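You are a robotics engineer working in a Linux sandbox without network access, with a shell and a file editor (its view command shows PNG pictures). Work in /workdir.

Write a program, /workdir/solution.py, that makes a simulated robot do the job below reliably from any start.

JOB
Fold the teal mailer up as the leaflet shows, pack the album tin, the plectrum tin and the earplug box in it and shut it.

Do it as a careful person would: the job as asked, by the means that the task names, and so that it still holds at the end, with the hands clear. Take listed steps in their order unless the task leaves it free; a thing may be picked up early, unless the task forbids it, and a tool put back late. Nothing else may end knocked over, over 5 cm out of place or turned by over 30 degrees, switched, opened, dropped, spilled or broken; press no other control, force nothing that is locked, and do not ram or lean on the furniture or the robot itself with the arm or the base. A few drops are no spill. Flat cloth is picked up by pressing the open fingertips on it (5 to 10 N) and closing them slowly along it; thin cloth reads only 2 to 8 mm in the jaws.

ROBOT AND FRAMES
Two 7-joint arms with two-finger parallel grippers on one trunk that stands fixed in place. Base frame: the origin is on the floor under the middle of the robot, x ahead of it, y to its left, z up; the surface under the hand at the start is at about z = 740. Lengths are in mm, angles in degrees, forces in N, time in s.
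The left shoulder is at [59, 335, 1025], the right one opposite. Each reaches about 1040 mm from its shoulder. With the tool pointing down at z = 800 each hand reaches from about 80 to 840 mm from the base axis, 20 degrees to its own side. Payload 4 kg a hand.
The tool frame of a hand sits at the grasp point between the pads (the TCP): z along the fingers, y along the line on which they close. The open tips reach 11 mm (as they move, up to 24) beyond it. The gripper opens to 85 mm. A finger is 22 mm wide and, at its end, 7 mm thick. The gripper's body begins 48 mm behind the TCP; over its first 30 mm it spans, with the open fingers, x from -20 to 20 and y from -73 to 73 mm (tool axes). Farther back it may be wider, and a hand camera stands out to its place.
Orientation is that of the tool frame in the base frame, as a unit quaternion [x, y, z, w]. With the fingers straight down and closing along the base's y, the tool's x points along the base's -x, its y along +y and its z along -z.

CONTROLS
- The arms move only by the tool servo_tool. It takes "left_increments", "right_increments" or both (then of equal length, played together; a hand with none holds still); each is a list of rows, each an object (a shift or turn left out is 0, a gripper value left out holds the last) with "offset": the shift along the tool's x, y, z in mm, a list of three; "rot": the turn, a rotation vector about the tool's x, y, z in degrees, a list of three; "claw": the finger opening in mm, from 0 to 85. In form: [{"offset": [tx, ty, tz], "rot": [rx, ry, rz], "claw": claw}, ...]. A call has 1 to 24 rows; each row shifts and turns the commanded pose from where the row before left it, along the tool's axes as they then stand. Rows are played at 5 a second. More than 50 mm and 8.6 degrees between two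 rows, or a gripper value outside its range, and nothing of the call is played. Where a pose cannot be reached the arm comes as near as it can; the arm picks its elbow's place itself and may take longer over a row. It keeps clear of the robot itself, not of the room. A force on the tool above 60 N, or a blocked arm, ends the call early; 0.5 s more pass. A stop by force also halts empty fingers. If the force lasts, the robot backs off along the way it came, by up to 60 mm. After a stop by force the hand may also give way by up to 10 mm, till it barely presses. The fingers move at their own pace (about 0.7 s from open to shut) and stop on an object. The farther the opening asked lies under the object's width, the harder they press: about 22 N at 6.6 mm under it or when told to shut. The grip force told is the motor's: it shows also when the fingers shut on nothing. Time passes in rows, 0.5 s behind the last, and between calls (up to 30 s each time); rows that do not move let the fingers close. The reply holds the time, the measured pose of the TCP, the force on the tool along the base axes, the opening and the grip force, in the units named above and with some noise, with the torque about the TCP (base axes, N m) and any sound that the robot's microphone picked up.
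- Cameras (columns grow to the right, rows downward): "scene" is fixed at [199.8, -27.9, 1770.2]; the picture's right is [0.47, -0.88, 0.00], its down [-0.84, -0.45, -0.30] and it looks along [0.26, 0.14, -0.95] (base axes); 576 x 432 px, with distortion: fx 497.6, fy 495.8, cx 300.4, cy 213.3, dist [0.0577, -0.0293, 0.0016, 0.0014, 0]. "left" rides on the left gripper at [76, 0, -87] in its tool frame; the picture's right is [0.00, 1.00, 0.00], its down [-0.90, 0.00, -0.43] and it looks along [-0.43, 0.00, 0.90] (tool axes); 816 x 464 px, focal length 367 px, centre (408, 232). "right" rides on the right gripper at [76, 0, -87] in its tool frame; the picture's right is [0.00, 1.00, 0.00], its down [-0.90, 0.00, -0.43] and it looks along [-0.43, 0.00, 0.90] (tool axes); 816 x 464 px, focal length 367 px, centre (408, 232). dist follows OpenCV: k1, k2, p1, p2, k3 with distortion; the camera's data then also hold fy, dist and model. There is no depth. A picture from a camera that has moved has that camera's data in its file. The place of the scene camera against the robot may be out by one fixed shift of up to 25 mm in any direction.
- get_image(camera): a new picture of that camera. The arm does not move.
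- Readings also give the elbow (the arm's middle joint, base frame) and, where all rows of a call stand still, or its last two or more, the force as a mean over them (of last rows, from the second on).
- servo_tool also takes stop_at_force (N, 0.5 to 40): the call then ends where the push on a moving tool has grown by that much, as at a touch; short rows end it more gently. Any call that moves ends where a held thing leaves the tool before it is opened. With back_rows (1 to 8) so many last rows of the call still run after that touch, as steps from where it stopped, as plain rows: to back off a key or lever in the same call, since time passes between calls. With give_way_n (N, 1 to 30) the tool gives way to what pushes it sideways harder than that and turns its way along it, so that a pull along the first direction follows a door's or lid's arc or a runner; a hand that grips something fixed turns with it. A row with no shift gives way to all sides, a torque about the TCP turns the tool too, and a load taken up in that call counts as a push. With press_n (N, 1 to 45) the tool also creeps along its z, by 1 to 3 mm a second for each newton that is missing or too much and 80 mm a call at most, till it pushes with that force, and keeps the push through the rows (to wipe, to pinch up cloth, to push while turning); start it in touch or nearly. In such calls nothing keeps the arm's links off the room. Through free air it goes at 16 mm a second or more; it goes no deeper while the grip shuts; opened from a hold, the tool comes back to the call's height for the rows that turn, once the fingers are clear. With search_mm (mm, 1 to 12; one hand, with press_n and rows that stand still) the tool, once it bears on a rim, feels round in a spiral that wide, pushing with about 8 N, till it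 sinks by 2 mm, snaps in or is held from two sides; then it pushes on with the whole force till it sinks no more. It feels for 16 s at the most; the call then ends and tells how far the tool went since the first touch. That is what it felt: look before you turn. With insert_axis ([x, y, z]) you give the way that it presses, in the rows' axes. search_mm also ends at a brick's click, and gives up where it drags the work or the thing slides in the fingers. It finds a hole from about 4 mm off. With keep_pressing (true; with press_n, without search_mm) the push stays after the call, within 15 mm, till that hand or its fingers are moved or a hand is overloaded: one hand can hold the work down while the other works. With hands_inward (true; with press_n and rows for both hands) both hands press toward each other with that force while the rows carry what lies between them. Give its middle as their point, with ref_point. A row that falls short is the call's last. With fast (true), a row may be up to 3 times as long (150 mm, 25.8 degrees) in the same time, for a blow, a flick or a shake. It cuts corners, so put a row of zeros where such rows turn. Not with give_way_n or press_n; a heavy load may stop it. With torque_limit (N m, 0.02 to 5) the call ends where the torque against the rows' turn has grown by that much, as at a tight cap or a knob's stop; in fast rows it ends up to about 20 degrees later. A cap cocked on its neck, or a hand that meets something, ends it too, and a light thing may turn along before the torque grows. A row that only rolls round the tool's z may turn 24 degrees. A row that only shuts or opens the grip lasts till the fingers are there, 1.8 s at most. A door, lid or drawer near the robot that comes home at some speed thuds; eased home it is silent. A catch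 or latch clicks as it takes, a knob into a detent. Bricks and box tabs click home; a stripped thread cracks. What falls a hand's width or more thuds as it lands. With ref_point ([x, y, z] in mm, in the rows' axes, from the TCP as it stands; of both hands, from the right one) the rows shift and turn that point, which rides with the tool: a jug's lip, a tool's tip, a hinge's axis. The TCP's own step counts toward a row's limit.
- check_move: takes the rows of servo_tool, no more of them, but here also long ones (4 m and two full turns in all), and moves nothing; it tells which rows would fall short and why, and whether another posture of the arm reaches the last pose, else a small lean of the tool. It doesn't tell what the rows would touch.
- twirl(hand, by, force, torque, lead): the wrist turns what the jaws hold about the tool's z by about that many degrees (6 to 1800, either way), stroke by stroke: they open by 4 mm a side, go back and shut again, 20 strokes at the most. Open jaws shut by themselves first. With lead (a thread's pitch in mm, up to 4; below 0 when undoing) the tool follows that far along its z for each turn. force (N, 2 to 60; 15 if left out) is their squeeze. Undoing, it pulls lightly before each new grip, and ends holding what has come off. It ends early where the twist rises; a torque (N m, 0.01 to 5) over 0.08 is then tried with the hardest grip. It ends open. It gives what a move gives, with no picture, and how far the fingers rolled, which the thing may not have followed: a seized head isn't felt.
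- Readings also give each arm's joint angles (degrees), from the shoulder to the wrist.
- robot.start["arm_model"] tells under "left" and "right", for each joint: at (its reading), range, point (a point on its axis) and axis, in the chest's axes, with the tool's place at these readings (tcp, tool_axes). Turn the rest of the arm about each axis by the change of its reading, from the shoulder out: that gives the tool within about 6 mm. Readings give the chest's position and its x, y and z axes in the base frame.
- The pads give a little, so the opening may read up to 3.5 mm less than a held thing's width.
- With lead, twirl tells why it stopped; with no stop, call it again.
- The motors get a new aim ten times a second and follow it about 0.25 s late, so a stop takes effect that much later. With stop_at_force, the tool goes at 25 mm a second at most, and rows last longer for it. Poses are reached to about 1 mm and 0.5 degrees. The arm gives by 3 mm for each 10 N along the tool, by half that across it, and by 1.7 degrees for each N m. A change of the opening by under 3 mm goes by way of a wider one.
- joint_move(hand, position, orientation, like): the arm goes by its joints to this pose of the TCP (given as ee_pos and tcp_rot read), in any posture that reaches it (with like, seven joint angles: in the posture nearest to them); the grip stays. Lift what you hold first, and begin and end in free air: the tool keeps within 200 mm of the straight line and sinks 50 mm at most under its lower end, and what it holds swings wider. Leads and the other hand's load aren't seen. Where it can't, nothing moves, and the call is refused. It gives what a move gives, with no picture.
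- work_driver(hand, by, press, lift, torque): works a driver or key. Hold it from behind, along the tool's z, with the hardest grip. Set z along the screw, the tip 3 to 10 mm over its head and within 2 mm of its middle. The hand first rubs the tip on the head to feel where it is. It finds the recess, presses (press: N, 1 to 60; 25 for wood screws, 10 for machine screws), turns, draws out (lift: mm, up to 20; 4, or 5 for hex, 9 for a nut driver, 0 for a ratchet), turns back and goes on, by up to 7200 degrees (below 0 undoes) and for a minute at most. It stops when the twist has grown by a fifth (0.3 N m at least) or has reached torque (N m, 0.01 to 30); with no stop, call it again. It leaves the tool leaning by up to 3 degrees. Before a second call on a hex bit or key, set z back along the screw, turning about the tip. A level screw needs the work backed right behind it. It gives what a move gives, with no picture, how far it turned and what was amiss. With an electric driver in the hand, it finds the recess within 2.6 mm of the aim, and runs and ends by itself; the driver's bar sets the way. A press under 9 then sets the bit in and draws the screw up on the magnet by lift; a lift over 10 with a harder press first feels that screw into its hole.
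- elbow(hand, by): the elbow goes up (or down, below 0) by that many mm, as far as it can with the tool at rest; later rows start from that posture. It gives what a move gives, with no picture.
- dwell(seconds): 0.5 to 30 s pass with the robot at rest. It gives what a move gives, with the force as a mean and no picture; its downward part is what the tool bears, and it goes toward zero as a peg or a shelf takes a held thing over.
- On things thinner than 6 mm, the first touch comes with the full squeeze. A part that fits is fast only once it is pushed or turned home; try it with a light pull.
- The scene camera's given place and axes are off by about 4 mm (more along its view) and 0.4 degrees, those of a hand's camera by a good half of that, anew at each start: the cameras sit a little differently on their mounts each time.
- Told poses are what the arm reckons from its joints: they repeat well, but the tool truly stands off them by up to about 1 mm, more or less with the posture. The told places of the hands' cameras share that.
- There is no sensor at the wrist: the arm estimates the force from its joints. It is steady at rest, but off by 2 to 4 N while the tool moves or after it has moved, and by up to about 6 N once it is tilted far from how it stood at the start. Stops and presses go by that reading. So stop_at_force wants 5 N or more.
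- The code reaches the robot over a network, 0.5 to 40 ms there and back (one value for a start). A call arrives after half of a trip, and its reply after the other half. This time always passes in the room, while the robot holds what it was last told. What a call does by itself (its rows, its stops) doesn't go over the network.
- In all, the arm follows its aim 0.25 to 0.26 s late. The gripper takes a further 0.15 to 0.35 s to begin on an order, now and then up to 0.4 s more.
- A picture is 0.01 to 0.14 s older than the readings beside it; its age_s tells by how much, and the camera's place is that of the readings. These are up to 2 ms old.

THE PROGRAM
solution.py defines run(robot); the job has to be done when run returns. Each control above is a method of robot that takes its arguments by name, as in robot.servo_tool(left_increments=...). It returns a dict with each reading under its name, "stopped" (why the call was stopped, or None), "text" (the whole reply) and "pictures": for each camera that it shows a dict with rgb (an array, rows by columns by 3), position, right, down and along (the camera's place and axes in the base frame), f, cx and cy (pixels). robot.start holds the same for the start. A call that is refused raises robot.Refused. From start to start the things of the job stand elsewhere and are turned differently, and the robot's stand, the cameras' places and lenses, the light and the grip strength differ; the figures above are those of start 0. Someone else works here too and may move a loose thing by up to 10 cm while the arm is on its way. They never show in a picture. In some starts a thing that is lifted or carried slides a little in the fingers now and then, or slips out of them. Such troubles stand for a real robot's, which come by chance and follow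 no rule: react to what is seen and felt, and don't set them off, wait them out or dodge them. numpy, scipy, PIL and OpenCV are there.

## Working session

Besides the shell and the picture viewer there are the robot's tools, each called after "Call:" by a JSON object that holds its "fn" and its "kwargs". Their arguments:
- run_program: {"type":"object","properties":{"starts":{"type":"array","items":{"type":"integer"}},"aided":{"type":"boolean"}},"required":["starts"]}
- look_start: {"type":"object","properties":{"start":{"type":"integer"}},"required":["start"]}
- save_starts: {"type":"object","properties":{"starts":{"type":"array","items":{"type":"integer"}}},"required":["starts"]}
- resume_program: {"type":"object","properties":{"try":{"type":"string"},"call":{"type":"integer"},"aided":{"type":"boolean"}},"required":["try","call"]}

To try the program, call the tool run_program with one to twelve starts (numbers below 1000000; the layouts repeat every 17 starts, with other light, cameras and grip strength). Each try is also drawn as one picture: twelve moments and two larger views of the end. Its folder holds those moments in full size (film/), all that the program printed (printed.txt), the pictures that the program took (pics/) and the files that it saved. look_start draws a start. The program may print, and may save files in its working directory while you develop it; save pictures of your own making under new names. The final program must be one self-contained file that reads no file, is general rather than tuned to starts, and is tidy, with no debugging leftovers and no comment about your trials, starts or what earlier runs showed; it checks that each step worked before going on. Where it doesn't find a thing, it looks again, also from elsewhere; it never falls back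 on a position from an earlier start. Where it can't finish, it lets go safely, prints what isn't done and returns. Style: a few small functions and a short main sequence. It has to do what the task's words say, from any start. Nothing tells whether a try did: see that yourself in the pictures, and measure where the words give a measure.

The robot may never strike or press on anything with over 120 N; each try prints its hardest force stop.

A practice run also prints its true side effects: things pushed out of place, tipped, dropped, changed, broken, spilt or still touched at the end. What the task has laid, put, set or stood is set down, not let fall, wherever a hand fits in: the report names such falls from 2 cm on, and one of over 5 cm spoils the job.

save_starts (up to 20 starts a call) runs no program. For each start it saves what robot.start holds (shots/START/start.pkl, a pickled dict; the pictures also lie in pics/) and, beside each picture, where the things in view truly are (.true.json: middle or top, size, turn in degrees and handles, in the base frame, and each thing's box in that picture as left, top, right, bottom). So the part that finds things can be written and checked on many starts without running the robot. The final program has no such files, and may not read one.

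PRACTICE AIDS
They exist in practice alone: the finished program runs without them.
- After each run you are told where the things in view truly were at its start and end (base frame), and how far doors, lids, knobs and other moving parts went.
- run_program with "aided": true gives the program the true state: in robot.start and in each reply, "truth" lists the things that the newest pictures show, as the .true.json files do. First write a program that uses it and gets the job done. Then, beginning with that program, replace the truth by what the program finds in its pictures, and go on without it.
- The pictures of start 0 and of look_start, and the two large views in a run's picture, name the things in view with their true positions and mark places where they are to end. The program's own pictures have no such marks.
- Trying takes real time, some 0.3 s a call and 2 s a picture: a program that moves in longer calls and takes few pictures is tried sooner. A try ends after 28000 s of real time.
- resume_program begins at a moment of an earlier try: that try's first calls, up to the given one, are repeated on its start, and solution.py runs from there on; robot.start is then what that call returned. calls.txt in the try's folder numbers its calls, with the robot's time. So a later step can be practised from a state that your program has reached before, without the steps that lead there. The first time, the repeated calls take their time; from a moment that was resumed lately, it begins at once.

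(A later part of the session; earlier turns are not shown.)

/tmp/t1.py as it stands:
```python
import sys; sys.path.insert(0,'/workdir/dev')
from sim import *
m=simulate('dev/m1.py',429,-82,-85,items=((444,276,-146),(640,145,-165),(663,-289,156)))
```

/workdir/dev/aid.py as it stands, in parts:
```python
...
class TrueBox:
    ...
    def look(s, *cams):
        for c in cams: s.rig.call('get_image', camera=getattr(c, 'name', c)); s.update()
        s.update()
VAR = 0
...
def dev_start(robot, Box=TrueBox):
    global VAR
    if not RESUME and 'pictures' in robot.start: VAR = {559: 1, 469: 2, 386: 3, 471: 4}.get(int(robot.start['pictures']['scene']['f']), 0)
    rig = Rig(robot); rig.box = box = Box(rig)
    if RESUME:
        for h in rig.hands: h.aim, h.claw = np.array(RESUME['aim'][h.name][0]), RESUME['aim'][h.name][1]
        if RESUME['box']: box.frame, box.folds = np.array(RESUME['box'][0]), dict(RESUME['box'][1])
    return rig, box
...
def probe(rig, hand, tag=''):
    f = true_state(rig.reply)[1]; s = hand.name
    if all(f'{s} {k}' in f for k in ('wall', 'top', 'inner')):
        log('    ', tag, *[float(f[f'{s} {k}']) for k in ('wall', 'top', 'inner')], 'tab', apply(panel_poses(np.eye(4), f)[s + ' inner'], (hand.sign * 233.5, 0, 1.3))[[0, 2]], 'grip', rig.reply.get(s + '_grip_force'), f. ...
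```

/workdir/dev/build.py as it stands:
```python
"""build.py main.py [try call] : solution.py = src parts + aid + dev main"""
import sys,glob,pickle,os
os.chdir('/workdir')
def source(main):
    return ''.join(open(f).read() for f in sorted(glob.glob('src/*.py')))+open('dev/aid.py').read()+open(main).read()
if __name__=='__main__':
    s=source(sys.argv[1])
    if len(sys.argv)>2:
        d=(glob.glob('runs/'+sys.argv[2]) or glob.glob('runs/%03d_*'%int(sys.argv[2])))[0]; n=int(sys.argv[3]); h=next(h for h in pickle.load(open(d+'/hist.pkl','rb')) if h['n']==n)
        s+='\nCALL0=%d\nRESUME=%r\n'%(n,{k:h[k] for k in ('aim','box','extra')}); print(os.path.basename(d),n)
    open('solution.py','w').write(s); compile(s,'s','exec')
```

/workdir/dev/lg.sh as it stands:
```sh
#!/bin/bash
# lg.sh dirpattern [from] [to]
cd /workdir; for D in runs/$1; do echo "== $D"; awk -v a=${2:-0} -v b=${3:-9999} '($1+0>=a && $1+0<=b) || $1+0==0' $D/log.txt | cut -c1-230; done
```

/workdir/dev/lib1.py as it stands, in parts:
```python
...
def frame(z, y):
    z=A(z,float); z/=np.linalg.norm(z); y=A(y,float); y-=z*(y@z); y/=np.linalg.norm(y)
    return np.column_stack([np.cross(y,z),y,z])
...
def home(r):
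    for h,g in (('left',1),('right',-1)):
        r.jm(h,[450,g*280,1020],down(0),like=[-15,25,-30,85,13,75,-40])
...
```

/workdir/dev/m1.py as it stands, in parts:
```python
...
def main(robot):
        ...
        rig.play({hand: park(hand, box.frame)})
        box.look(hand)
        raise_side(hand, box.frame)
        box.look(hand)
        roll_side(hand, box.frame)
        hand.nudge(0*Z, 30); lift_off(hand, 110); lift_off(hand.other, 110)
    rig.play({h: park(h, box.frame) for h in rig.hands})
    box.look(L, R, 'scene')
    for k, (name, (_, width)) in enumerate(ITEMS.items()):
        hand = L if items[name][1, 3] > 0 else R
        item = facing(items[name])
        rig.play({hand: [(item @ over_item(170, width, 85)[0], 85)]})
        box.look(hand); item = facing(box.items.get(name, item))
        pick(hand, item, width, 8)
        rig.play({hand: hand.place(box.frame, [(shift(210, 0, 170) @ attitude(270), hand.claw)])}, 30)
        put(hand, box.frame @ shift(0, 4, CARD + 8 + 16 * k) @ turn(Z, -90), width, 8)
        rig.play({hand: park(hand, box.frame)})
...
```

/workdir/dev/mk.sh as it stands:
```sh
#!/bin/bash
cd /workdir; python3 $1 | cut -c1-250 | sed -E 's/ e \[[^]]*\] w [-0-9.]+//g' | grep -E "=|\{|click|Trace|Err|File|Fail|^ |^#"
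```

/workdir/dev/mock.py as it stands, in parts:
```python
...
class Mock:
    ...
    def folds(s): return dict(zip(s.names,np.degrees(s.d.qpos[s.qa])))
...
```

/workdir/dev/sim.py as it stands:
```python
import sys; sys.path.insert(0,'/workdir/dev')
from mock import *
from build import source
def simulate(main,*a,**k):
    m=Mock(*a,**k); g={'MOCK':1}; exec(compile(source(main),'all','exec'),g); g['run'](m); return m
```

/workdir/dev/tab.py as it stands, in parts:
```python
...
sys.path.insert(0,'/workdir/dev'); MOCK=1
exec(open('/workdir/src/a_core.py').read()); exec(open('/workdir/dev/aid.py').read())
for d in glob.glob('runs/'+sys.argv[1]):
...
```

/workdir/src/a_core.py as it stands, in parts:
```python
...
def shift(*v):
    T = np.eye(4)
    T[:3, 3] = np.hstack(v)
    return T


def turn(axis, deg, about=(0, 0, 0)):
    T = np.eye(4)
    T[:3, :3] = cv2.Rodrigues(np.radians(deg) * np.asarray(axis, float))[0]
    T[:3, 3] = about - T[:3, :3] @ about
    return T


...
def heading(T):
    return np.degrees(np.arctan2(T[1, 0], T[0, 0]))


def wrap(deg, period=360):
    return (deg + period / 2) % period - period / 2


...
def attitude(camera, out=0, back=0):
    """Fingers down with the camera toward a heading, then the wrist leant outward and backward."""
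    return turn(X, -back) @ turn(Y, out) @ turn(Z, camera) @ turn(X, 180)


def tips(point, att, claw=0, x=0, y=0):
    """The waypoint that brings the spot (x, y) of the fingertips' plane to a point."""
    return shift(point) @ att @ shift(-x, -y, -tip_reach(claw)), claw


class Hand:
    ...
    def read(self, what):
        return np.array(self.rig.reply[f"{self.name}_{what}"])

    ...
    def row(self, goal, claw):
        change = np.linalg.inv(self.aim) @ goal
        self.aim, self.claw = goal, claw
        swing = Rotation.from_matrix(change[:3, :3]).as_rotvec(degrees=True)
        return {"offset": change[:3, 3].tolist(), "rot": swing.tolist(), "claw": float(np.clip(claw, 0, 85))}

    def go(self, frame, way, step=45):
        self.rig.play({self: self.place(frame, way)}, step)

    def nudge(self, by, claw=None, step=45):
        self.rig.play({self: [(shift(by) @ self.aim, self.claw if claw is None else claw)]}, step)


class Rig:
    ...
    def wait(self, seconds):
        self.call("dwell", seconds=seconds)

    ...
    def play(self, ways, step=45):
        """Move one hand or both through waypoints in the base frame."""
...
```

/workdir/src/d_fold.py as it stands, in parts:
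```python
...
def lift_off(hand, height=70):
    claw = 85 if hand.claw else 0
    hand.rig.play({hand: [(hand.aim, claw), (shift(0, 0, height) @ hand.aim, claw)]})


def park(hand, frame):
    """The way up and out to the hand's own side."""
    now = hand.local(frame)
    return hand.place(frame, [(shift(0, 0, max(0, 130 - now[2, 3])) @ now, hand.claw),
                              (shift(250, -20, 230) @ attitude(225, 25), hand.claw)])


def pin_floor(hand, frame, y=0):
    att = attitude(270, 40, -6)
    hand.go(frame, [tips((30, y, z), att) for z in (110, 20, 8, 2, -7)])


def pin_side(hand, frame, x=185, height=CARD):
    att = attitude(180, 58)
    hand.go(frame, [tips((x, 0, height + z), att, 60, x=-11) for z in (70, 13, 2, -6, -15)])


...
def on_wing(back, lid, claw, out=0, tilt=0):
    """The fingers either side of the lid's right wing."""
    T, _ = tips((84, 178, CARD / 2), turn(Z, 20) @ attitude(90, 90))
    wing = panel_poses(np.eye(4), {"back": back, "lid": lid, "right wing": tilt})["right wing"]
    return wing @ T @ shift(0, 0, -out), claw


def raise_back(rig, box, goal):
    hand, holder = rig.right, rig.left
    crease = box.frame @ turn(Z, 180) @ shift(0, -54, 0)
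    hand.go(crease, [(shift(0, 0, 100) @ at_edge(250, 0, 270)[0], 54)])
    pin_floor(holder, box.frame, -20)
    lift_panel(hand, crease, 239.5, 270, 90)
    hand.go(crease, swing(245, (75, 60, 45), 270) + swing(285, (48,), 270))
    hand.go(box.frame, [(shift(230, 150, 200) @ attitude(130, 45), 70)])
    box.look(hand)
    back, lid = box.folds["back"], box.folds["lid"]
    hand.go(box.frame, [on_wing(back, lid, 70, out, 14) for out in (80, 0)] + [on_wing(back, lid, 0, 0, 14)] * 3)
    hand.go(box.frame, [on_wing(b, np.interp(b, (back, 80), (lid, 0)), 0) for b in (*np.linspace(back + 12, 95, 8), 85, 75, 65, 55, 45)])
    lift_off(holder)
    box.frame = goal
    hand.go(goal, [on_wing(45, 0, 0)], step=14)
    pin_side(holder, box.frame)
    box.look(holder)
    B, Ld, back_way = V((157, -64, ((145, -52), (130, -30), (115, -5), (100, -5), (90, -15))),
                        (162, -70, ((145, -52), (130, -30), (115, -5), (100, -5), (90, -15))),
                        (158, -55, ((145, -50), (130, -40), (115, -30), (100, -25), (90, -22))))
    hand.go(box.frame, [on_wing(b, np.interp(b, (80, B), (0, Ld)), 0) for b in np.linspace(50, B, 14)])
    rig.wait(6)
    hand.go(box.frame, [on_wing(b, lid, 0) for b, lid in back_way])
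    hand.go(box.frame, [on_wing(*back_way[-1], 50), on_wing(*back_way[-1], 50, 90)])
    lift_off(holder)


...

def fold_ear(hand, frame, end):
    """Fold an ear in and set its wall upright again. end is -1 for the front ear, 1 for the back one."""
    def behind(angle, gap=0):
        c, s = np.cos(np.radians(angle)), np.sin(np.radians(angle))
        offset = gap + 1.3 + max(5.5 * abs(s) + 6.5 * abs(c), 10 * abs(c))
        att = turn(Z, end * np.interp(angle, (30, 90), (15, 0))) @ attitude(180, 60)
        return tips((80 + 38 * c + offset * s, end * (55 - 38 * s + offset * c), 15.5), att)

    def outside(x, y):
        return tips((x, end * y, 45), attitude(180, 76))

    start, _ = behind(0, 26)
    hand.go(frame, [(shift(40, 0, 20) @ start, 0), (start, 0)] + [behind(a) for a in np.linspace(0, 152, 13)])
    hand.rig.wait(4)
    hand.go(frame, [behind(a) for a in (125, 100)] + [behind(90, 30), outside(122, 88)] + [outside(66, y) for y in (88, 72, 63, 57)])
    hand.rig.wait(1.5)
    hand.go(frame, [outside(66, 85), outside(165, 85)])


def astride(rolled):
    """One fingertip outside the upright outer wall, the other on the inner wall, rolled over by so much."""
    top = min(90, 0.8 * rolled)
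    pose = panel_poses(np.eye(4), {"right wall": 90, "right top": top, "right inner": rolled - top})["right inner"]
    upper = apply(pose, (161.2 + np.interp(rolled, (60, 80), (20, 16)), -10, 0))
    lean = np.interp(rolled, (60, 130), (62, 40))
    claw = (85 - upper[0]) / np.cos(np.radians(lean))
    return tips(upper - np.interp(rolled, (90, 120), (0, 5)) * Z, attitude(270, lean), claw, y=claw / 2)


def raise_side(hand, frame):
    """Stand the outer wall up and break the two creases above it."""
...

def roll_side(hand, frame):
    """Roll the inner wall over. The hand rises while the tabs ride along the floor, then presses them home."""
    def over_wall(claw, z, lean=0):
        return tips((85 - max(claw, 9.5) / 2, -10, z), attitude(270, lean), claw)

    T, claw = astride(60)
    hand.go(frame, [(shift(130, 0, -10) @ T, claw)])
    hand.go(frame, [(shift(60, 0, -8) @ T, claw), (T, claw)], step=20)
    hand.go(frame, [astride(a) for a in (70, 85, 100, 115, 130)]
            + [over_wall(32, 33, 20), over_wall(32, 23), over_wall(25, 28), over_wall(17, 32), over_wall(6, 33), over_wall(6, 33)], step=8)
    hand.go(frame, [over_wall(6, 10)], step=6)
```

```bash
cd /workdir && python3 - <<'EOF'
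p='/workdir/src/a_core.py'; s=open(p).read()
s=s.replace('''        self.aim, self.claw = goal, claw
        swing''','''        self.aim = goal
        if abs(claw - self.claw) > 3:  # the gripper makes a smaller change by way of a wider opening
            self.claw = claw if claw > 3 else 0
        swing''')
open(p,'w').write(s)
p='/workdir/src/d_fold.py'; s=open(p).read()
a=s.index("def fold_ear"); b=s.index("def astride")
s=s[:a]+'''def hold_back(hand, frame, angle):
    """Pinch the back wall from the side, set it upright and press it on the table."""
    def on_wall(angle, claw, x=58, z=45):
        return turn(X, angle - 90, (0, 54, 0)) @ tips((x, 54, z), attitude(180, 76))[0], claw

    hand.go(frame, [on_wall(angle, 70, 190, 80), on_wall(angle, 70, 130, 52), on_wall(angle, 70)] + [on_wall(angle, 0)] * 4)
    hand.go(frame, [on_wall(91, 0), on_wall(91, 0, z=35)], step=5)


def fold_ear(hand, frame, end):
    """end is -1 for the front ear, 1 for the back one."""
    def behind(angle, gap=0):
        c, s = np.cos(np.radians(angle)), np.sin(np.radians(angle))
        offset = gap + 1.3 + max(5.5 * abs(s) + 6.5 * abs(c), 10 * abs(c))
        att = turn(Z, end * np.interp(angle, (30, 90), (15, 0))) @ attitude(180, 60)
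        return tips((80 + 38 * c + offset * s, end * (55 - 38 * s + offset * c), 15.5), att)

    start, _ = behind(0, 30)
    hand.go(frame, [(shift(60, 0, 30) @ start, 0), (start, 0)] + [behind(a) for a in np.linspace(0, 152, 13)])
    hand.rig.wait(4)
    hand.go(frame, [behind(a) for a in (125, 100)] + [behind(90, 30), (shift(0, 0, 30) @ behind(90, 75)[0], 0)])


def set_upright(hand, frame, end):
    def outside(x, y):
        return tips((x, end * y, 45), attitude(180, 76))

    hand.go(frame, [outside(150, 88)] + [outside(66, y) for y in (88, 72, 63, 57)])
    hand.rig.wait(1.5)
    hand.go(frame, [outside(66, 85), outside(165, 85)])


'''+s[b:]
a=s.index("def roll_side")
s=s[:a]+'''def roll_side(hand, frame):
    """Roll the inner wall over, draw its foot along the floor to the slots and press the tabs home."""
    def over_wall(claw, z, lean=0):
        return tips((85 - max(claw, 9.5) / 2, -10, z), attitude(270, lean), claw)

    T, claw = astride(60)
    hand.go(frame, [(shift(130, 0, -10) @ T, claw)])
    hand.go(frame, [(shift(60, 0, -8) @ T, claw), (T, claw)], step=20)
    probe(hand.rig, hand)
    hand.go(frame, [astride(a) for a in (70, 85, 100, 115, 130)] + [over_wall(34, 33, 20), over_wall(34, 22), over_wall(34, 12)], step=8)
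    probe(hand.rig, hand)
    hand.go(frame, [over_wall(claw, z) for claw, z in ((27, 12), (21, 12), (15, 14), (9, 15), (5, 15)) for _ in range(2)])
    probe(hand.rig, hand)
    hand.go(frame, [over_wall(13, 15)] * 2 + [over_wall(13, 33)] + [over_wall(0, 33)] * 3)
    hand.go(frame, [over_wall(0, 20)], step=4)
    probe(hand.rig, hand)
'''
open(p,'w').write(s)
EOF
cat > dev/m2.py <<'EOF'
def facing(T):
    return T @ turn(Z, 180) if abs(wrap(heading(T) - 190)) > 90 else T
def main(robot):
    rig, box = dev_start(robot); R, L = rig.right, rig.left
    for hand in (R, L):
        if hand is L: rig.play({h: park(h, box.frame) for h in rig.hands})
        box.look(L, R)
        hold_back(L, box.frame, box.folds['back']) if hand is R else pin_side(R, box.frame, 80, 74)
        box.look(hand)
        for end in (-1, 1): fold_ear(hand, box.frame, end)
        for end in (1, -1)[hand is R:]: set_upright(hand, box.frame, end)
        rig.play({hand: park(hand, box.frame)})
        box.look(hand)
        raise_side(hand, box.frame)
        box.look(hand)
        roll_side(hand, box.frame)
        hand.nudge(0*Z, 30); lift_off(hand, 110)
        if hand is R: L.nudge(0*Z, 60); L.nudge(box.frame[:3,:3] @ (-130, 0, 40))
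        else: lift_off(R, 110)
    rig.play({h: park(h, box.frame) for h in rig.hands})
    box.look(L, R, 'scene')
EOF
cat > /tmp/t2.py <<'EOF'
import sys; sys.path.insert(0,'/workdir/dev')
from sim import *
m=simulate('dev/m2.py',482,0,-89,{'front':86,'back':83,'lid':-20,'right front ear':-12,'right back ear':-17,'left front ear':-12,'left back ear':-17})
EOF
dev/mk.sh /tmp/t2.py;  python3 dev/build.py dev/m2.py 031_start1 54
```

```text
1 0s look BOX [482.0 0.0 -89.0 0.0] front=86 back=80 lid=-21 Rfe=-12 Rbe=-17 Lfe=-12 Lbe=-17
3 5s hold_back L [-57.7 61.5 44.7] Lbe=-0 {l.linkb>left back ear 1}
4 7s hold_back L [-57.7 53.2 45.1] back=91
6 12s fold_ear R [89.1 -19.1 15.4] BOX [482.5 0.1 -88.7 1.4] front=92 Rfe=87
7 13s fold_ear R [54.8 -26.0 15.9] BOX [481.2 1.0 -89.6 0.0] front=81 Rfe=144
9 19s fold_ear R [162.5 -15.9 45.5] front=86 Rfe=82
10 23s fold_ear R [54.2 26.1 15.5] BOX [482.6 0.3 -88.6 0.0] Rbe=151 {l.palm>left back ear 2}
11 27s fold_ear {l.palm>left back ear 3}
12 29s fold_ear R [162.4 16.6 45.5] Rbe=87 {l.palm>left back ear 3}
13 31s set_upright R [66.1 -65.9 45.4] BOX [486.3 -0.1 -87.8 0.3] front=92 {l.palm>left back ear 4}
14 32s set_upright {l.palm>left back ear 4}
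15 34s set_upright R [165.5 -88.2 45.0] BOX [485.0 0.8 -88.9 0.0] front=86 {l.palm>left back ear 4}
16 36s main R [240.4 -23.0 208.3] {l.palm>left back ear 3}
18 39s pry R [248.1 -1.0 0.6] BOX [484.1 1.3 -89.1 0.0] {l.palm>left back ear 2}
19 41s pry R [247.4 1.8 7.8] BOX [483.8 2.4 -89.0 0.0] Rtop=5 Rinner=5 {l.palm>left back ear 3}
20 43s lift_panel R [101.9 1.6 132.9] front=84 Rfe=87 Rbe=88 Rwall=74 Rtop=17 Rinner=11 {l.palm>left back ear 3}
21 45s raise_side R [38.8 1.4 67.3] Rfe=89 Rwall=88 Rtop=75 Rinner=33 {l.palm>left back ear 3}
22 47s raise_side {l.palm>left back ear 3}
23 50s raise_side R [234.8 2.0 173.5] front=86 Rfe=82 Rwall=46 Rtop=38 Rinner=13 {l.palm>left back ear 3}
25 53s roll_side R [203.0 -10.0 55.9] {l.palm>left back ear 3}
26 55s roll_side R [74.4 -9.9 66.2] BOX [483.1 1.6 -89.0 0.0] Rfe=89 Rwall=88 Rtop=47 Rinner=17 {l.palm>left back ear 3}
      87.7 47.2 17.3 tab [17.3 110.8] grip None 84.7 91.2
27 58s roll_side R [67.7 -9.5 13.2] Rwall=90 Rtop=105 Rinner=52 {l.palm>left back ear 3} {r.linkb>right wall 3}
      90.4 105.0 51.6 tab [47.9 3.9] grip None 85.8 91.1
28 60s roll_side R [80.1 -9.3 14.5] Rtop=90 Rinner=90 click  {l.palm>left back ear 3} {r.linkb>right wall 4}
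      89.9 90.5 90.5 tab [77.6 -0.0] grip None 85.8 91.4
29 62s roll_side R [79.9 -9.0 31.6] BOX [482.2 0.5 -89.1 1.0] {l.palm>left back ear 3}
30 63s roll_side R [80.0 -9.6 28.1] BOX [482.2 0.5 -89.0 0.0] {l.palm>left back ear 2}
      90.1 90.8 90.2 tab [77.6 -0.1] grip None 85.8 91.0
31 64s main R [78.8 -9.0 20.5] {l.palm>left back ear 2}
32 65s lift_off R [78.8 -9.0 143.2] {l.palm>left back ear 2}
33 66s main L [-64.0 58.3 36.3] BOX [479.1 -2.7 -87.3 0.0] back=80 Lbe=-9 {l.palm>left back ear 5} {l.linkb>left back ear 0}
38 73s pin_side R [73.5 -0.0 82.6] Rbe=90
40 78s fold_ear L [-53.8 -27.5 15.9] front=82 Lfe=148 {!lim left j4 141}
42 84s fold_ear L [-162.5 -15.9 45.5] Lfe=84
43 88s fold_ear L [-54.3 28.3 15.9] back=78 Lbe=146
45 93s fold_ear L [-162.9 17.3 45.5] Lbe=83
46 95s set_upright L [-66.8 66.4 45.2] BOX [477.0 -3.9 -86.1 0.0] back=91 {r.folla>right wing 0}
47 97s set_upright BOX [476.1 -4.0 -85.7 0.0] {r.folla>right wing 0}
48 98s set_upright L [-163.7 92.5 45.0] back=89
49 100s set_upright L [-68.7 -66.2 45.1] BOX [480.5 -3.9 -87.7 0.0] front=91 back=84
55 110s pry L [-247.2 0.9 7.9] Ltop=5 Linner=5
56 113s lift_panel L [-100.8 0.3 132.9] Lfe=88 Lbe=86 Lwall=74 Ltop=18 Linner=12
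57 115s raise_side L [-37.9 0.2 67.3] Lbe=89 Lwall=87 Ltop=74 Linner=34
59 119s raise_side L [-234.2 0.2 173.5] Lfe=87 Lbe=83 Lwall=46 Ltop=37 Linner=13
62 124s roll_side L [-74.7 -10.0 66.2] Lfe=89 Lbe=89 Lwall=87 Ltop=47 Linner=18
      87.4 47.2 17.8 tab [-17.7 110.7] grip None 90.5 83.1
63 127s roll_side L [-68.1 -10.0 13.2] Lwall=90 Ltop=104 Linner=53 {l.linka>left wall 3}
      90.1 104.1 52.9 tab [-48.4 4.0] grip None 90.4 83.2
64 130s roll_side L [-80.2 -10.0 14.5] Ltop=90 Linner=91 click  {l.linka>left wall 3}
      89.9 90.5 90.5 tab [-77.6 -0.0] grip None 90.0 83.1
      90.0 90.8 90.1 tab [-77.6 -0.1] grip None 90.0 83.1
69 136s lift_off R [78.0 -1.0 182.6] BOX [481.9 -5.5 -88.5 0.0] front=89 back=81
031_start1 54
```

```bash
cd /workdir && python3 - <<'EOF'
p='/workdir/src/d_fold.py'; s=open(p).read()
s=s.replace("x=58, z=45","x=61, z=45")
a=s.index("    B, Ld, back_way"); b=s.index("    lift_off(holder)\n\n\ndef raise_front")
s=s[:a]+'''    hand.go(box.frame, [on_wing(b, np.interp(b, (80, 157), (0, -64)), 0) for b in np.linspace(50, 157, 14)])
    rig.wait(6)
    hand.go(box.frame, [on_wing(b, lid, 0) for b, lid in ((145, -52), (130, -30), (115, -5), (100, -5), (86, -18))])
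    hand.go(box.frame, [on_wing(86, -18, 50), on_wing(86, -18, 50, 90)])
'''+s[b:]
open(p,'w').write(s)
p='/workdir/dev/m1.py'; s=open(p).read(); t=open('/workdir/dev/m2.py').read()
a=s.index("    for hand in (R, L):"); b=s.index("    for k, (name")
t=t[t.index("    for hand in (R, L):"):].replace("if hand is L: rig.play","rig.play")
t=t.replace("""        box.look(hand)
        raise_side(hand, box.frame)
""","""        if hand is R and VAR == 2: unhold(L, box.frame); box.look(L); pin_floor(L, box.frame)
        box.look(hand)
        raise_side(hand, box.frame)
        if hand is R and VAR == 2: rig.play({L: park(L, box.frame)}); box.look(L); hold_back(L, box.frame, box.folds['back'])
""").replace("L.nudge(0*Z, 60); L.nudge(box.frame[:3,:3] @ (-130, 0, 40))","unhold(L, box.frame)")
s="def unhold(L, frame): L.nudge(8*Z); L.nudge(0*Z, 60); L.nudge(frame[:3,:3] @ (-130, 0, 40)); L.rig.play({L: park(L, frame)})\n"+s[:a]+t+s[b:]
open(p,'w').write(s)
EOF
dev/mk.sh /tmp/t1.py | grep -E "Trace|Err|File|click"; python3 dev/build.py dev/m1.py
```

```text
81 169s roll_side R [80.1 -9.2 14.5] BOX [470.9 3.1 -92.4 0.2] Rtop=90 Rinner=90 click  {r.linkb>right wall 3}
119 241s roll_side L [-80.2 -10.0 14.5] front=90 Ltop=90 Linner=91 click  {l.linka>left wall 4}
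```

Call:
{"fn": "run_program", "kwargs": {"starts": [1,18,35], "aided": true}}

```text
start 1: the program ran to its end; ended at 133 s after 57 calls; force stops 1, the hardest at 60 N; side effects: none; picture: runs/033_start1/film.png
truly, at the start (base frame, mm): teal mailer middle [429.0, -82.0, 741.0], turned -85.0 degrees; album tin middle [444.0, 276.0, 748.0], turned -146.0 degrees; teal mailer inside top [433.0, -81.0, 743.0], turned -85.0 degrees; plectrum tin middle [640.0, 145.0, 748.0], turned -165.0 degrees; earplug box middle [663.0, -289.0, 748.0], turned 156.0 degrees; teal mailer left inner wall middle [413.0, 114.0, 741.0], turned to 0.0 degrees (shut 90.0, open 0.0); teal mailer left wall top middle [416.0, 76.0, 741.0], turned to 0.0 degrees (shut 90.0, open 0.0); teal mailer left back ear middle [508.0, 29.0, 741.0], turned to 0.0 degrees (shut 90.0, open 0.0); teal mailer left outer wall middle [419.0, 37.0, 741.0], turned to -0.0 degrees (shut 90.0, open 0.0); teal mailer left lid wing middle [597.0, 31.0, 741.0], turned to 0.0 degrees (shut 90.0, open 0.0); teal mailer right back ear middle [526.0, -178.0, 741.0], turned to 0.0 degrees (shut 90.0, open 0.0); teal mailer right wall top middle [443.0, -239.0, 741.0], turned to 0.0 degrees (shut 90.0, open 0.0); teal mailer right outer wall middle [440.0, -200.0, 741.0], turned to -0.0 degrees (shut 90.0, open 0.0); teal mailer right inner wall middle [446.0, -277.0, 741.0], turned to 0.0 degrees (shut 90.0, open 0.0); teal mailer right lid wing middle [614.0, -164.0, 741.0], turned to 0.0 degrees (shut 90.0, open 0.0); teal mailer back wall middle [519.0, -74.0, 741.0], turned to -0.0 degrees (shut 90.0, open 0.0)
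truly, at the end (base frame, mm): teal mailer middle [481.0, -1.0, 742.0], turned -89.0 degrees; album tin middle [571.0, 390.0, 748.0], turned 180.0 degrees; teal mailer inside top [485.0, -1.0, 743.0], turned -89.0 degrees; plectrum tin middle [680.0, 340.0, 748.0], turned 180.0 degrees; earplug box middle [663.0, -289.0, 748.0], turned 156.0 degrees; teal mailer left back ear middle [546.0, 103.0, 774.0], turned to -16.5 degrees (shut 90.0, open 0.0); teal mailer left lid wing middle [571.0, 99.0, 856.0], turned to 0.0 degrees (shut 90.0, open 0.0); teal mailer left wall top middle [479.0, 157.0, 742.0], turned to -0.7 degrees (shut 90.0, open 0.0); teal mailer left inner wall middle [478.0, 195.0, 741.0], turned to 0.6 degrees (shut 90.0, open 0.0); teal mailer left outer wall middle [479.0, 118.0, 742.0], turned to 0.1 degrees (shut 90.0, open 0.0); teal mailer back wall middle [541.0, 0.0, 777.0], turned to 80.4 degrees (shut 90.0, open 0.0); teal mailer lid middle [573.0, 1.0, 857.0], turned to -20.7 degrees (shut 90.0, open 0.0); teal mailer left front ear middle [419.0, 102.0, 775.0], turned to -12.7 degrees (shut 90.0, open 0.0); teal mailer tuck flap middle [615.0, 1.0, 930.0], turned to 1.1 degrees (shut 90.0, open 0.0); teal mailer right lid wing middle [575.0, -98.0, 856.0], turned to -0.7 degrees (shut 90.0, open 0.0); teal mailer front wall middle [425.0, -2.0, 777.0], turned to 87.5 degrees (shut 90.0, open 0.0)
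truly, parts that move: teal mailer left inner wall turns from 90 (shut) to 0 (open) degrees: 0 at the start, 0 to 1.3 on the way, 0.6 at the end; teal mailer left wall top turns from 90 (shut) to 0 (open) degrees: 0 at the start, -1 to 0.8 on the way, -0.7 at the end; teal mailer left back ear turns from 90 (shut) to 0 (open) degrees: 0 at the start, -40.1 to 0.7 on the way, -16.5 at the end; teal mailer left outer wall turns from 90 (shut) to 0 (open) degrees: -0 at the start, -2.5 to 0.5 on the way, 0.1 at the end; teal mailer left lid wing turns from 90 (shut) to 0 (open) degrees: 0 at the start, 0 to 0 on the way, 0 at the end; teal mailer right back ear turns from 90 (shut) to 0 (open) degrees: 0 at the start, -40.1 to 0 on the way, -16.5 at the end; teal mailer right wall top turns from 90 (shut) to 0 (open) degrees: 0 at the start, -0.1 to 0 on the way, 0 at the end; teal mailer right outer wall turns from 90 (shut) to 0 (open) degrees: -0 at the start, -0 to 0.9 on the way, 0 at the end

start 18: the program ran to its end; ended at 133 s after 57 calls; force stops 1, the hardest at 60 N; side effects: none; picture: runs/033_start18/film.png
truly, at the start (base frame, mm): teal mailer middle [429.0, -82.0, 741.0], turned -85.0 degrees; album tin middle [444.0, 276.0, 748.0], turned -146.0 degrees; teal mailer inside top [433.0, -81.0, 743.0], turned -85.0 degrees; plectrum tin middle [640.0, 145.0, 748.0], turned -165.0 degrees; earplug box middle [663.0, -289.0, 748.0], turned 156.0 degrees; teal mailer right wall top middle [443.0, -239.0, 741.0], turned to 0.0 degrees (shut 90.0, open 0.0); teal mailer right back ear middle [526.0, -178.0, 741.0], turned to 0.0 degrees (shut 90.0, open 0.0); teal mailer right outer wall middle [440.0, -200.0, 741.0],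 turned to -0.0 degrees (shut 90.0, open 0.0); teal mailer right inner wall middle [446.0, -277.0, 741.0], turned to 0.0 degrees (shut 90.0, open 0.0); teal mailer right lid wing middle [614.0, -164.0, 741.0], turned to 0.0 degrees (shut 90.0, open 0.0); teal mailer right front ear middle [351.0, -193.0, 741.0], turned to -0.0 degrees (shut 90.0, open 0.0); teal mailer back wall middle [519.0, -74.0, 741.0], turned to -0.0 degrees (shut 90.0, open 0.0); teal mailer lid middle [606.0, -66.0, 741.0], turned to -0.0 degrees (shut 90.0, open 0.0); teal mailer left inner wall middle [413.0, 114.0, 741.0], turned to 0.0 degrees (shut 90.0, open 0.0); teal mailer front wall middle [341.0, -89.0, 741.0], turned to 0.0 degrees (shut 90.0, open 0.0); teal mailer left wall top middle [416.0, 76.0, 741.0], turned to 0.0 degrees (shut 90.0, open 0.0)
truly, at the end (base frame, mm): teal mailer middle [478.0, -2.0, 741.0], turned -90.0 degrees; album tin middle [571.0, 390.0, 748.0], turned -180.0 degrees; teal mailer inside top [482.0, -2.0, 743.0], turned -90.0 degrees; plectrum tin middle [680.0, 340.0, 748.0], turned -180.0 degrees; earplug box middle [663.0, -289.0, 748.0], turned 156.0 degrees; teal mailer left back ear middle [543.0, 102.0, 774.0], turned to -15.5 degrees (shut 90.0, open 0.0); teal mailer left lid wing middle [566.0, 97.0, 858.0], turned to 0.0 degrees (shut 90.0, open 0.0); teal mailer left wall top middle [477.0, 156.0, 742.0], turned to -0.8 degrees (shut 90.0, open 0.0); teal mailer left inner wall middle [477.0, 194.0, 741.0], turned to 0.8 degrees (shut 90.0, open 0.0); teal mailer left outer wall middle [477.0, 117.0, 742.0], turned to 0.1 degrees (shut 90.0, open 0.0); teal mailer back wall middle [537.0, -1.0, 777.0], turned to 81.2 degrees (shut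 90.0, open 0.0); teal mailer lid middle [567.0, -1.0, 858.0], turned to -18.6 degrees (shut 90.0, open 0.0); teal mailer left front ear middle [416.0, 101.0, 775.0], turned to -14.4 degrees (shut 90.0, open 0.0); teal mailer tuck flap middle [605.0, -1.0, 933.0], turned to 1.2 degrees (shut 90.0, open 0.0); teal mailer right lid wing middle [567.0, -99.0, 858.0], turned to -0.7 degrees (shut 90.0, open 0.0); teal mailer front wall middle [422.0, -2.0, 777.0], turned to 87.7 degrees (shut 90.0, open 0.0)
truly, parts that move: teal mailer right wall top turns from 90 (shut) to 0 (open) degrees: 0 at the start, 0 to 0 on the way, 0 at the end; teal mailer right back ear turns from 90 (shut) to 0 (open) degrees: 0 at the start, -36.9 to 0 on the way, -15.5 at the end; teal mailer right outer wall turns from 90 (shut) to 0 (open) degrees: -0 at the start, -0 to 1 on the way, 0 at the end; teal mailer right inner wall turns from 90 (shut) to 0 (open) degrees: 0 at the start, 0 to 0 on the way, -0 at the end; teal mailer right lid wing turns from 90 (shut) to 0 (open) degrees: 0 at the start, -1.4 to 13.6 on the way, -0.7 at the end; teal mailer right front ear turns from 90 (shut) to 0 (open) degrees: -0 at the start, -36.6 to 0.9 on the way, -14.4 at the end; teal mailer back wall turns from 90 (shut) to 0 (open) degrees: -0 at the start, -0 to 85 on the way, 81.2 at the end; teal mailer lid turns from 90 (shut) to 0 (open) degrees: -0 at the start, -56.4 to 32.5 on the way, -18.6 at the end

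start 35: the program ran to its end; ended at 135 s after 57 calls; force stops 1, the hardest at 60 N; side effects: none; picture: runs/033_start35/film.png
truly, at the start (base frame, mm): teal mailer middle [429.0, -82.0, 741.0], turned -85.0 degrees; album tin middle [444.0, 276.0, 748.0], turned -146.0 degrees; teal mailer inside top [433.0, -81.0, 743.0], turned -85.0 degrees; plectrum tin middle [640.0, 144.0, 748.0], turned -165.0 degrees; earplug box middle [663.0, -289.0, 748.0], turned 156.0 degrees; teal mailer left inner wall middle [413.0, 114.0, 741.0], turned to 0.0 degrees (shut 90.0, open 0.0); teal mailer left wall top middle [416.0, 76.0, 741.0], turned to 0.0 degrees (shut 90.0, open 0.0); teal mailer left back ear middle [508.0, 29.0, 741.0], turned to 0.0 degrees (shut 90.0, open 0.0); teal mailer right outer wall middle [440.0, -200.0, 741.0], turned to -0.0 degrees (shut 90.0, open 0.0); teal mailer left outer wall middle [419.0, 37.0, 741.0], turned to -0.0 degrees (shut 90.0, open 0.0); teal mailer right wall top middle [443.0, -239.0, 741.0], turned to 0.0 degrees (shut 90.0, open 0.0); teal mailer right front ear middle [351.0, -193.0, 741.0], turned to -0.0 degrees (shut 90.0, open 0.0); teal mailer right back ear middle [526.0, -178.0, 741.0], turned to 0.0 degrees (shut 90.0, open 0.0); teal mailer left lid wing middle [597.0, 31.0, 741.0], turned to 0.0 degrees (shut 90.0, open 0.0); teal mailer front wall middle [341.0, -89.0, 741.0], turned to 0.0 degrees (shut 90.0, open 0.0); teal mailer back wall middle [519.0, -74.0, 741.0], turned to -0.0 degrees (shut 90.0, open 0.0)
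truly, at the end (base frame, mm): teal mailer middle [478.0, 0.0, 741.0], turned -90.0 degrees; album tin middle [571.0, 390.0, 748.0], turned -180.0 degrees; teal mailer inside top [482.0, 0.0, 743.0], turned -90.0 degrees; plectrum tin middle [680.0, 339.0, 748.0], turned 180.0 degrees; earplug box middle [663.0, -289.0, 748.0], turned 156.0 degrees; teal mailer left back ear middle [544.0, 103.0, 774.0], turned to -15.0 degrees (shut 90.0, open 0.0); teal mailer left lid wing middle [569.0, 98.0, 857.0], turned to 0.0 degrees (shut 90.0, open 0.0); teal mailer left wall top middle [479.0, 158.0, 742.0], turned to -0.7 degrees (shut 90.0, open 0.0); teal mailer left outer wall middle [479.0, 119.0, 742.0], turned to 0.1 degrees (shut 90.0, open 0.0); teal mailer left inner wall middle [479.0, 196.0, 741.0], turned to 0.7 degrees (shut 90.0, open 0.0); teal mailer back wall middle [538.0, 0.0, 777.0], turned to 80.8 degrees (shut 90.0, open 0.0); teal mailer lid middle [569.0, 0.0, 858.0], turned to -19.7 degrees (shut 90.0, open 0.0); teal mailer left front ear middle [417.0, 103.0, 775.0], turned to -14.7 degrees (shut 90.0, open 0.0); teal mailer tuck flap middle [609.0, 0.0, 931.0], turned to 1.2 degrees (shut 90.0, open 0.0); teal mailer right lid wing middle [568.0, -99.0, 857.0], turned to -0.8 degrees (shut 90.0, open 0.0); teal mailer front wall middle [423.0, 0.0, 777.0], turned to 87.8 degrees (shut 90.0, open 0.0)
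truly, parts that move: teal mailer left inner wall turns from 90 (shut) to 0 (open) degrees: 0 at the start, 0 to 1.2 on the way, 0.7 at the end; teal mailer left wall top turns from 90 (shut) to 0 (open) degrees: 0 at the start, -1 to 0.7 on the way, -0.7 at the end; teal mailer left back ear turns from 90 (shut) to 0 (open) degrees: 0 at the start, -35.8 to 0.5 on the way, -15 at the end; teal mailer right outer wall turns from 90 (shut) to 0 (open) degrees: -0 at the start, -0 to 0.4 on the way, 0 at the end; teal mailer left outer wall turns from 90 (shut) to 0 (open) degrees: -0 at the start, -1 to 0.5 on the way, 0.1 at the end; teal mailer right wall top turns from 90 (shut) to 0 (open) degrees: 0 at the start, 0 to 0 on the way, 0 at the end; teal mailer right front ear turns from 90 (shut) to 0 (open) degrees: -0 at the start, -37 to 0.5 on the way, -14.7 at the end; teal mailer right back ear turns from 90 (shut) to 0 (open) degrees: 0 at the start, -35.8 to 0 on the way, -15 at the end
```

```bash
cd /workdir; dev/lg.sh 033_start1 54 125 | grep -v -E "lift_off|main|pick|put" | sed -E 's/ w [-0-9.]+//g'; for s in 18 35; do dev/lg.sh 033_start$s 54 135 | grep -E "==|tab|click|Error|stopped" | sed -E 's/ e \[[^]]*\]//g'; done
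```

```text
== runs/033_start1
57 133s hold_back L [-150.0 111.4 50.3] e [-80.6 19.7 22.1] F [0.8 0.1 -1.9] stops so far: 1, the hardest at 60 N stopped in row 17 (left hand): the force on the tool passed its limit at 60 N (the readings are from after th
    hand.go(frame, [on_wall(angle, 70, 190, 80), on_wall(angle, 70, 130, 52), on_wall(angle, 70)] + [on_wall(angle, 0)] * 4)
    ~~~~~~~^^^^^^^^^^^^^^^^^^^^^^^^^^^^^^^^^^^^^^^^^^^^^^^^^^^^^^^^^^^^^^^^^^^^^^^^^^^^^^^^^^^^^^^^^^^^^^^^^^^^^^^^^^^^^^^^^
  File "solution.py", line 158, in go
    self.rig.play({self: self.place(frame, way)}, step)
    ~~~~~~~~~~~~~^^^^^^^^^^^^^^^^^^^^^^^^^^^^^^^^^^^^^^
  File "solution.py", line 199, in play
    raise Failed(reply["stopped"] or "a pose was out of reach")
<run_path>.Failed: stopped in row 17 (left hand): the force on the tool passed its limit at 60 N (the readings are from after the stop); the commanded pose is now the measured one

== runs/033_start18
57 133s hold_back L [-149.1 109.8 49.2] w 71.3 F [2.0 3.9 -1.1] stops so far: 1, the hardest at 60 N stopped in row 17 (left hand): the force on the tool passed its limit at 60 N (the readings are from after th
    raise Failed(reply["stopped"] or "a pose was out of reach")
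<run_path>.Failed: stopped in row 17 (left hand): the force on the tool passed its limit at 60 N (the readings are from after the stop); the commanded pose is now the measured one
== runs/033_start35
57 135s hold_back L [-133.9 110.2 47.8] w 70.0 F [0.1 -2.8 1.1] BOX [478.1 0.0 -90.1 0.0] stops so far: 1, the hardest at 60 N stopped in row 17 (left hand): the force on the tool passed its limit at 60 N (the 
    raise Failed(reply["stopped"] or "a pose was out of reach")
<run_path>.Failed: stopped in row 17 (left hand): the force on the tool passed its limit at 60 N (the readings are from after the stop); the commanded pose is now the measured one
```

```bash
cd /workdir && sed -i "s/box.folds\['back'\])/82)/g" dev/m1.py && python3 dev/build.py dev/m1.py
```

```text
(no output)
```

Call:
{"fn": "run_program", "kwargs": {"starts": [1,35], "aided": true}}

```text
start 1: the program ran to its end; ended at 345 s after 158 calls; force stops 0; side effects: none; picture: runs/034_start1/film.png
truly, at the start (base frame, mm): teal mailer middle [429.0, -82.0, 741.0], turned -85.0 degrees; album tin middle [444.0, 276.0, 748.0], turned -146.0 degrees; teal mailer inside top [433.0, -81.0, 743.0], turned -85.0 degrees; plectrum tin middle [640.0, 145.0, 748.0], turned -165.0 degrees; earplug box middle [663.0, -289.0, 748.0], turned 156.0 degrees; teal mailer left inner wall middle [413.0, 114.0, 741.0], turned to 0.0 degrees (shut 90.0, open 0.0); teal mailer left wall top middle [416.0, 76.0, 741.0], turned to 0.0 degrees (shut 90.0, open 0.0); teal mailer left back ear middle [508.0, 29.0, 741.0], turned to 0.0 degrees (shut 90.0, open 0.0); teal mailer left outer wall middle [419.0, 37.0, 741.0], turned to -0.0 degrees (shut 90.0, open 0.0); teal mailer left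 lid wing middle [597.0, 31.0, 741.0], turned to 0.0 degrees (shut 90.0, open 0.0); teal mailer right back ear middle [526.0, -178.0, 741.0], turned to 0.0 degrees (shut 90.0, open 0.0); teal mailer right wall top middle [443.0, -239.0, 741.0], turned to 0.0 degrees (shut 90.0, open 0.0); teal mailer right outer wall middle [440.0, -200.0, 741.0], turned to -0.0 degrees (shut 90.0, open 0.0); teal mailer right inner wall middle [446.0, -277.0, 741.0], turned to 0.0 degrees (shut 90.0, open 0.0); teal mailer right lid wing middle [614.0, -164.0, 741.0], turned to 0.0 degrees (shut 90.0, open 0.0); teal mailer back wall middle [519.0, -74.0, 741.0], turned to -0.0 degrees (shut 90.0, open 0.0)
truly, at the end (base frame, mm): teal mailer middle [491.0, 0.0, 741.0], turned -92.0 degrees; album tin middle [495.0, 1.0, 751.0], turned 178.0 degrees; teal mailer inside top [495.0, 0.0, 743.0], turned -92.0 degrees; plectrum tin middle [495.0, 1.0, 767.0], turned 179.0 degrees; earplug box middle [495.0, 0.0, 783.0], turned 179.0 degrees; teal mailer right wall top middle [488.0, -131.0, 798.0], turned to 40.8 degrees (shut 90.0, open 0.0); teal mailer right lid wing middle [574.0, -100.0, 858.0], turned to -0.7 degrees (shut 90.0, open 0.0); teal mailer left lid wing middle [579.0, 96.0, 859.0], turned to 0.0 degrees (shut 90.0, open 0.0); teal mailer right inner wall middle [488.0, -99.0, 816.0], turned to 65.9 degrees (shut 90.0, open 0.0); teal mailer left wall top middle [493.0, 80.0, 813.0], turned to 80.2 degrees (shut 90.0, open 0.0); teal mailer right outer wall middle [488.0, -107.0, 768.0], turned to 47.9 degrees (shut 90.0, open 0.0); teal mailer right front ear middle [457.0, -81.0, 777.0], turned to 84.1 degrees (shut 90.0, open 0.0); teal mailer left outer wall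 middle [493.0, 84.0, 777.0], turned to 89.7 degrees (shut 90.0, open 0.0); teal mailer left front ear middle [462.0, 81.0, 777.0], turned to 89.5 degrees (shut 90.0, open 0.0); teal mailer left inner wall middle [493.0, 77.0, 779.0], turned to 99.2 degrees (shut 90.0, open 0.0); teal mailer right back ear middle [523.0, -81.0, 778.0], turned to 89.9 degrees (shut 90.0, open 0.0)
truly, parts that move: teal mailer left inner wall turns from 90 (shut) to 0 (open) degrees: 0 at the start, 0 to 108.7 on the way, 99.2 at the end; teal mailer left wall top turns from 90 (shut) to 0 (open) degrees: 0 at the start, -1 to 97.8 on the way, 80.2 at the end; teal mailer left back ear turns from 90 (shut) to 0 (open) degrees: 0 at the start, -34.6 to 150.4 on the way, 89.5 at the end; teal mailer left outer wall turns from 90 (shut) to 0 (open) degrees: -0 at the start, -1.3 to 90.3 on the way, 89.7 at the end; teal mailer left lid wing turns from 90 (shut) to 0 (open) degrees: 0 at the start, 0 to 0 on the way, 0 at the end; teal mailer right back ear turns from 90 (shut) to 0 (open) degrees: 0 at the start, -34.6 to 154.8 on the way, 89.9 at the end; teal mailer right wall top turns from 90 (shut) to 0 (open) degrees: 0 at the start, -0.1 to 74.3 on the way, 40.8 at the end; teal mailer right outer wall turns from 90 (shut) to 0 (open) degrees: -0 at the start, -0.2 to 90.2 on the way, 47.9 at the end

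start 35: the program ran to its end; ended at 366 s after 168 calls; force stops 0; side effects: none; picture: runs/034_start35/film.png
truly, at the start (base frame, mm): teal mailer middle [429.0, -82.0, 741.0], turned -85.0 degrees; album tin middle [444.0, 276.0, 748.0], turned -146.0 degrees; teal mailer inside top [433.0, -81.0, 743.0], turned -85.0 degrees; plectrum tin middle [640.0, 144.0, 748.0], turned -165.0 degrees; earplug box middle [663.0, -289.0, 748.0], turned 156.0 degrees; teal mailer left inner wall middle [413.0, 114.0, 741.0], turned to 0.0 degrees (shut 90.0, open 0.0); teal mailer left wall top middle [416.0, 76.0, 741.0], turned to 0.0 degrees (shut 90.0, open 0.0); teal mailer left back ear middle [508.0, 29.0, 741.0], turned to 0.0 degrees (shut 90.0, open 0.0); teal mailer right outer wall middle [440.0, -200.0, 741.0], turned to -0.0 degrees (shut 90.0, open 0.0); teal mailer left outer wall middle [419.0, 37.0, 741.0], turned to -0.0 degrees (shut 90.0, open 0.0); teal mailer right wall top middle [443.0, -239.0, 741.0], turned to 0.0 degrees (shut 90.0, open 0.0); teal mailer right front ear middle [351.0, -193.0, 741.0], turned to -0.0 degrees (shut 90.0, open 0.0); teal mailer right back ear middle [526.0, -178.0, 741.0], turned to 0.0 degrees (shut 90.0, open 0.0); teal mailer left lid wing middle [597.0, 31.0, 741.0], turned to 0.0 degrees (shut 90.0, open 0.0); teal mailer front wall middle [341.0, -89.0, 741.0], turned to 0.0 degrees (shut 90.0, open 0.0); teal mailer back wall middle [519.0, -74.0, 741.0], turned to -0.0 degrees (shut 90.0, open 0.0)
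truly, at the end (base frame, mm): teal mailer middle [492.0, -3.0, 741.0], turned -90.0 degrees; album tin middle [497.0, -4.0, 751.0], turned -179.0 degrees; teal mailer inside top [496.0, -3.0, 743.0], turned -90.0 degrees; plectrum tin middle [734.0, 313.0, 748.0], turned 156.0 degrees; earplug box middle [495.0, -2.0, 767.0], turned -180.0 degrees; teal mailer right wall top middle [493.0, -134.0, 798.0], turned to 48.0 degrees (shut 90.0, open 0.0); teal mailer left lid wing middle [573.0, 96.0, 859.0], turned to 0.0 degrees (shut 90.0, open 0.0); teal mailer right lid wing middle [575.0, -101.0, 859.0], turned to -0.4 degrees (shut 90.0, open 0.0); teal mailer right inner wall middle [493.0, -101.0, 813.0], turned to 63.8 degrees (shut 90.0, open 0.0); teal mailer left wall top middle [491.0, 77.0, 813.0], turned to 81.2 degrees (shut 90.0, open 0.0); teal mailer right outer wall middle [493.0, -111.0, 768.0], turned to 47.7 degrees (shut 90.0, open 0.0); teal mailer left outer wall middle [491.0, 80.0, 777.0], turned to 89.6 degrees (shut 90.0, open 0.0); teal mailer right front ear middle [462.0, -86.0, 776.0], turned to 84.9 degrees (shut 90.0, open 0.0); teal mailer left front ear middle [461.0, 77.0, 776.0], turned to 89.5 degrees (shut 90.0, open 0.0); teal mailer left inner wall middle [491.0, 73.0, 779.0], turned to 98.1 degrees (shut 90.0, open 0.0); teal mailer right back ear middle [525.0, -83.0, 777.0], turned to 89.5 degrees (shut 90.0, open 0.0)
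truly, parts that move: teal mailer left inner wall turns from 90 (shut) to 0 (open) degrees: 0 at the start, 0 to 109.3 on the way, 98.1 at the end; teal mailer left wall top turns from 90 (shut) to 0 (open) degrees: 0 at the start, -0.9 to 99.1 on the way, 81.2 at the end; teal mailer left back ear turns from 90 (shut) to 0 (open) degrees: 0 at the start, -37.2 to 152.9 on the way, 89.5 at the end; teal mailer right outer wall turns from 90 (shut) to 0 (open) degrees: -0 at the start, -0 to 90 on the way, 47.7 at the end; teal mailer left outer wall turns from 90 (shut) to 0 (open) degrees: -0 at the start, -1 to 90.3 on the way, 89.6 at the end; teal mailer right wall top turns from 90 (shut) to 0 (open) degrees: 0 at the start, 0 to 88.7 on the way, 48 at the end; teal mailer right front ear turns from 90 (shut) to 0 (open) degrees: -0 at the start, -36.3 to 146.6 on the way, 84.9 at the end; teal mailer right back ear turns from 90 (shut) to 0 (open) degrees: 0 at the start, -37.2 to 157.8 on the way, 89.5 at the end
```

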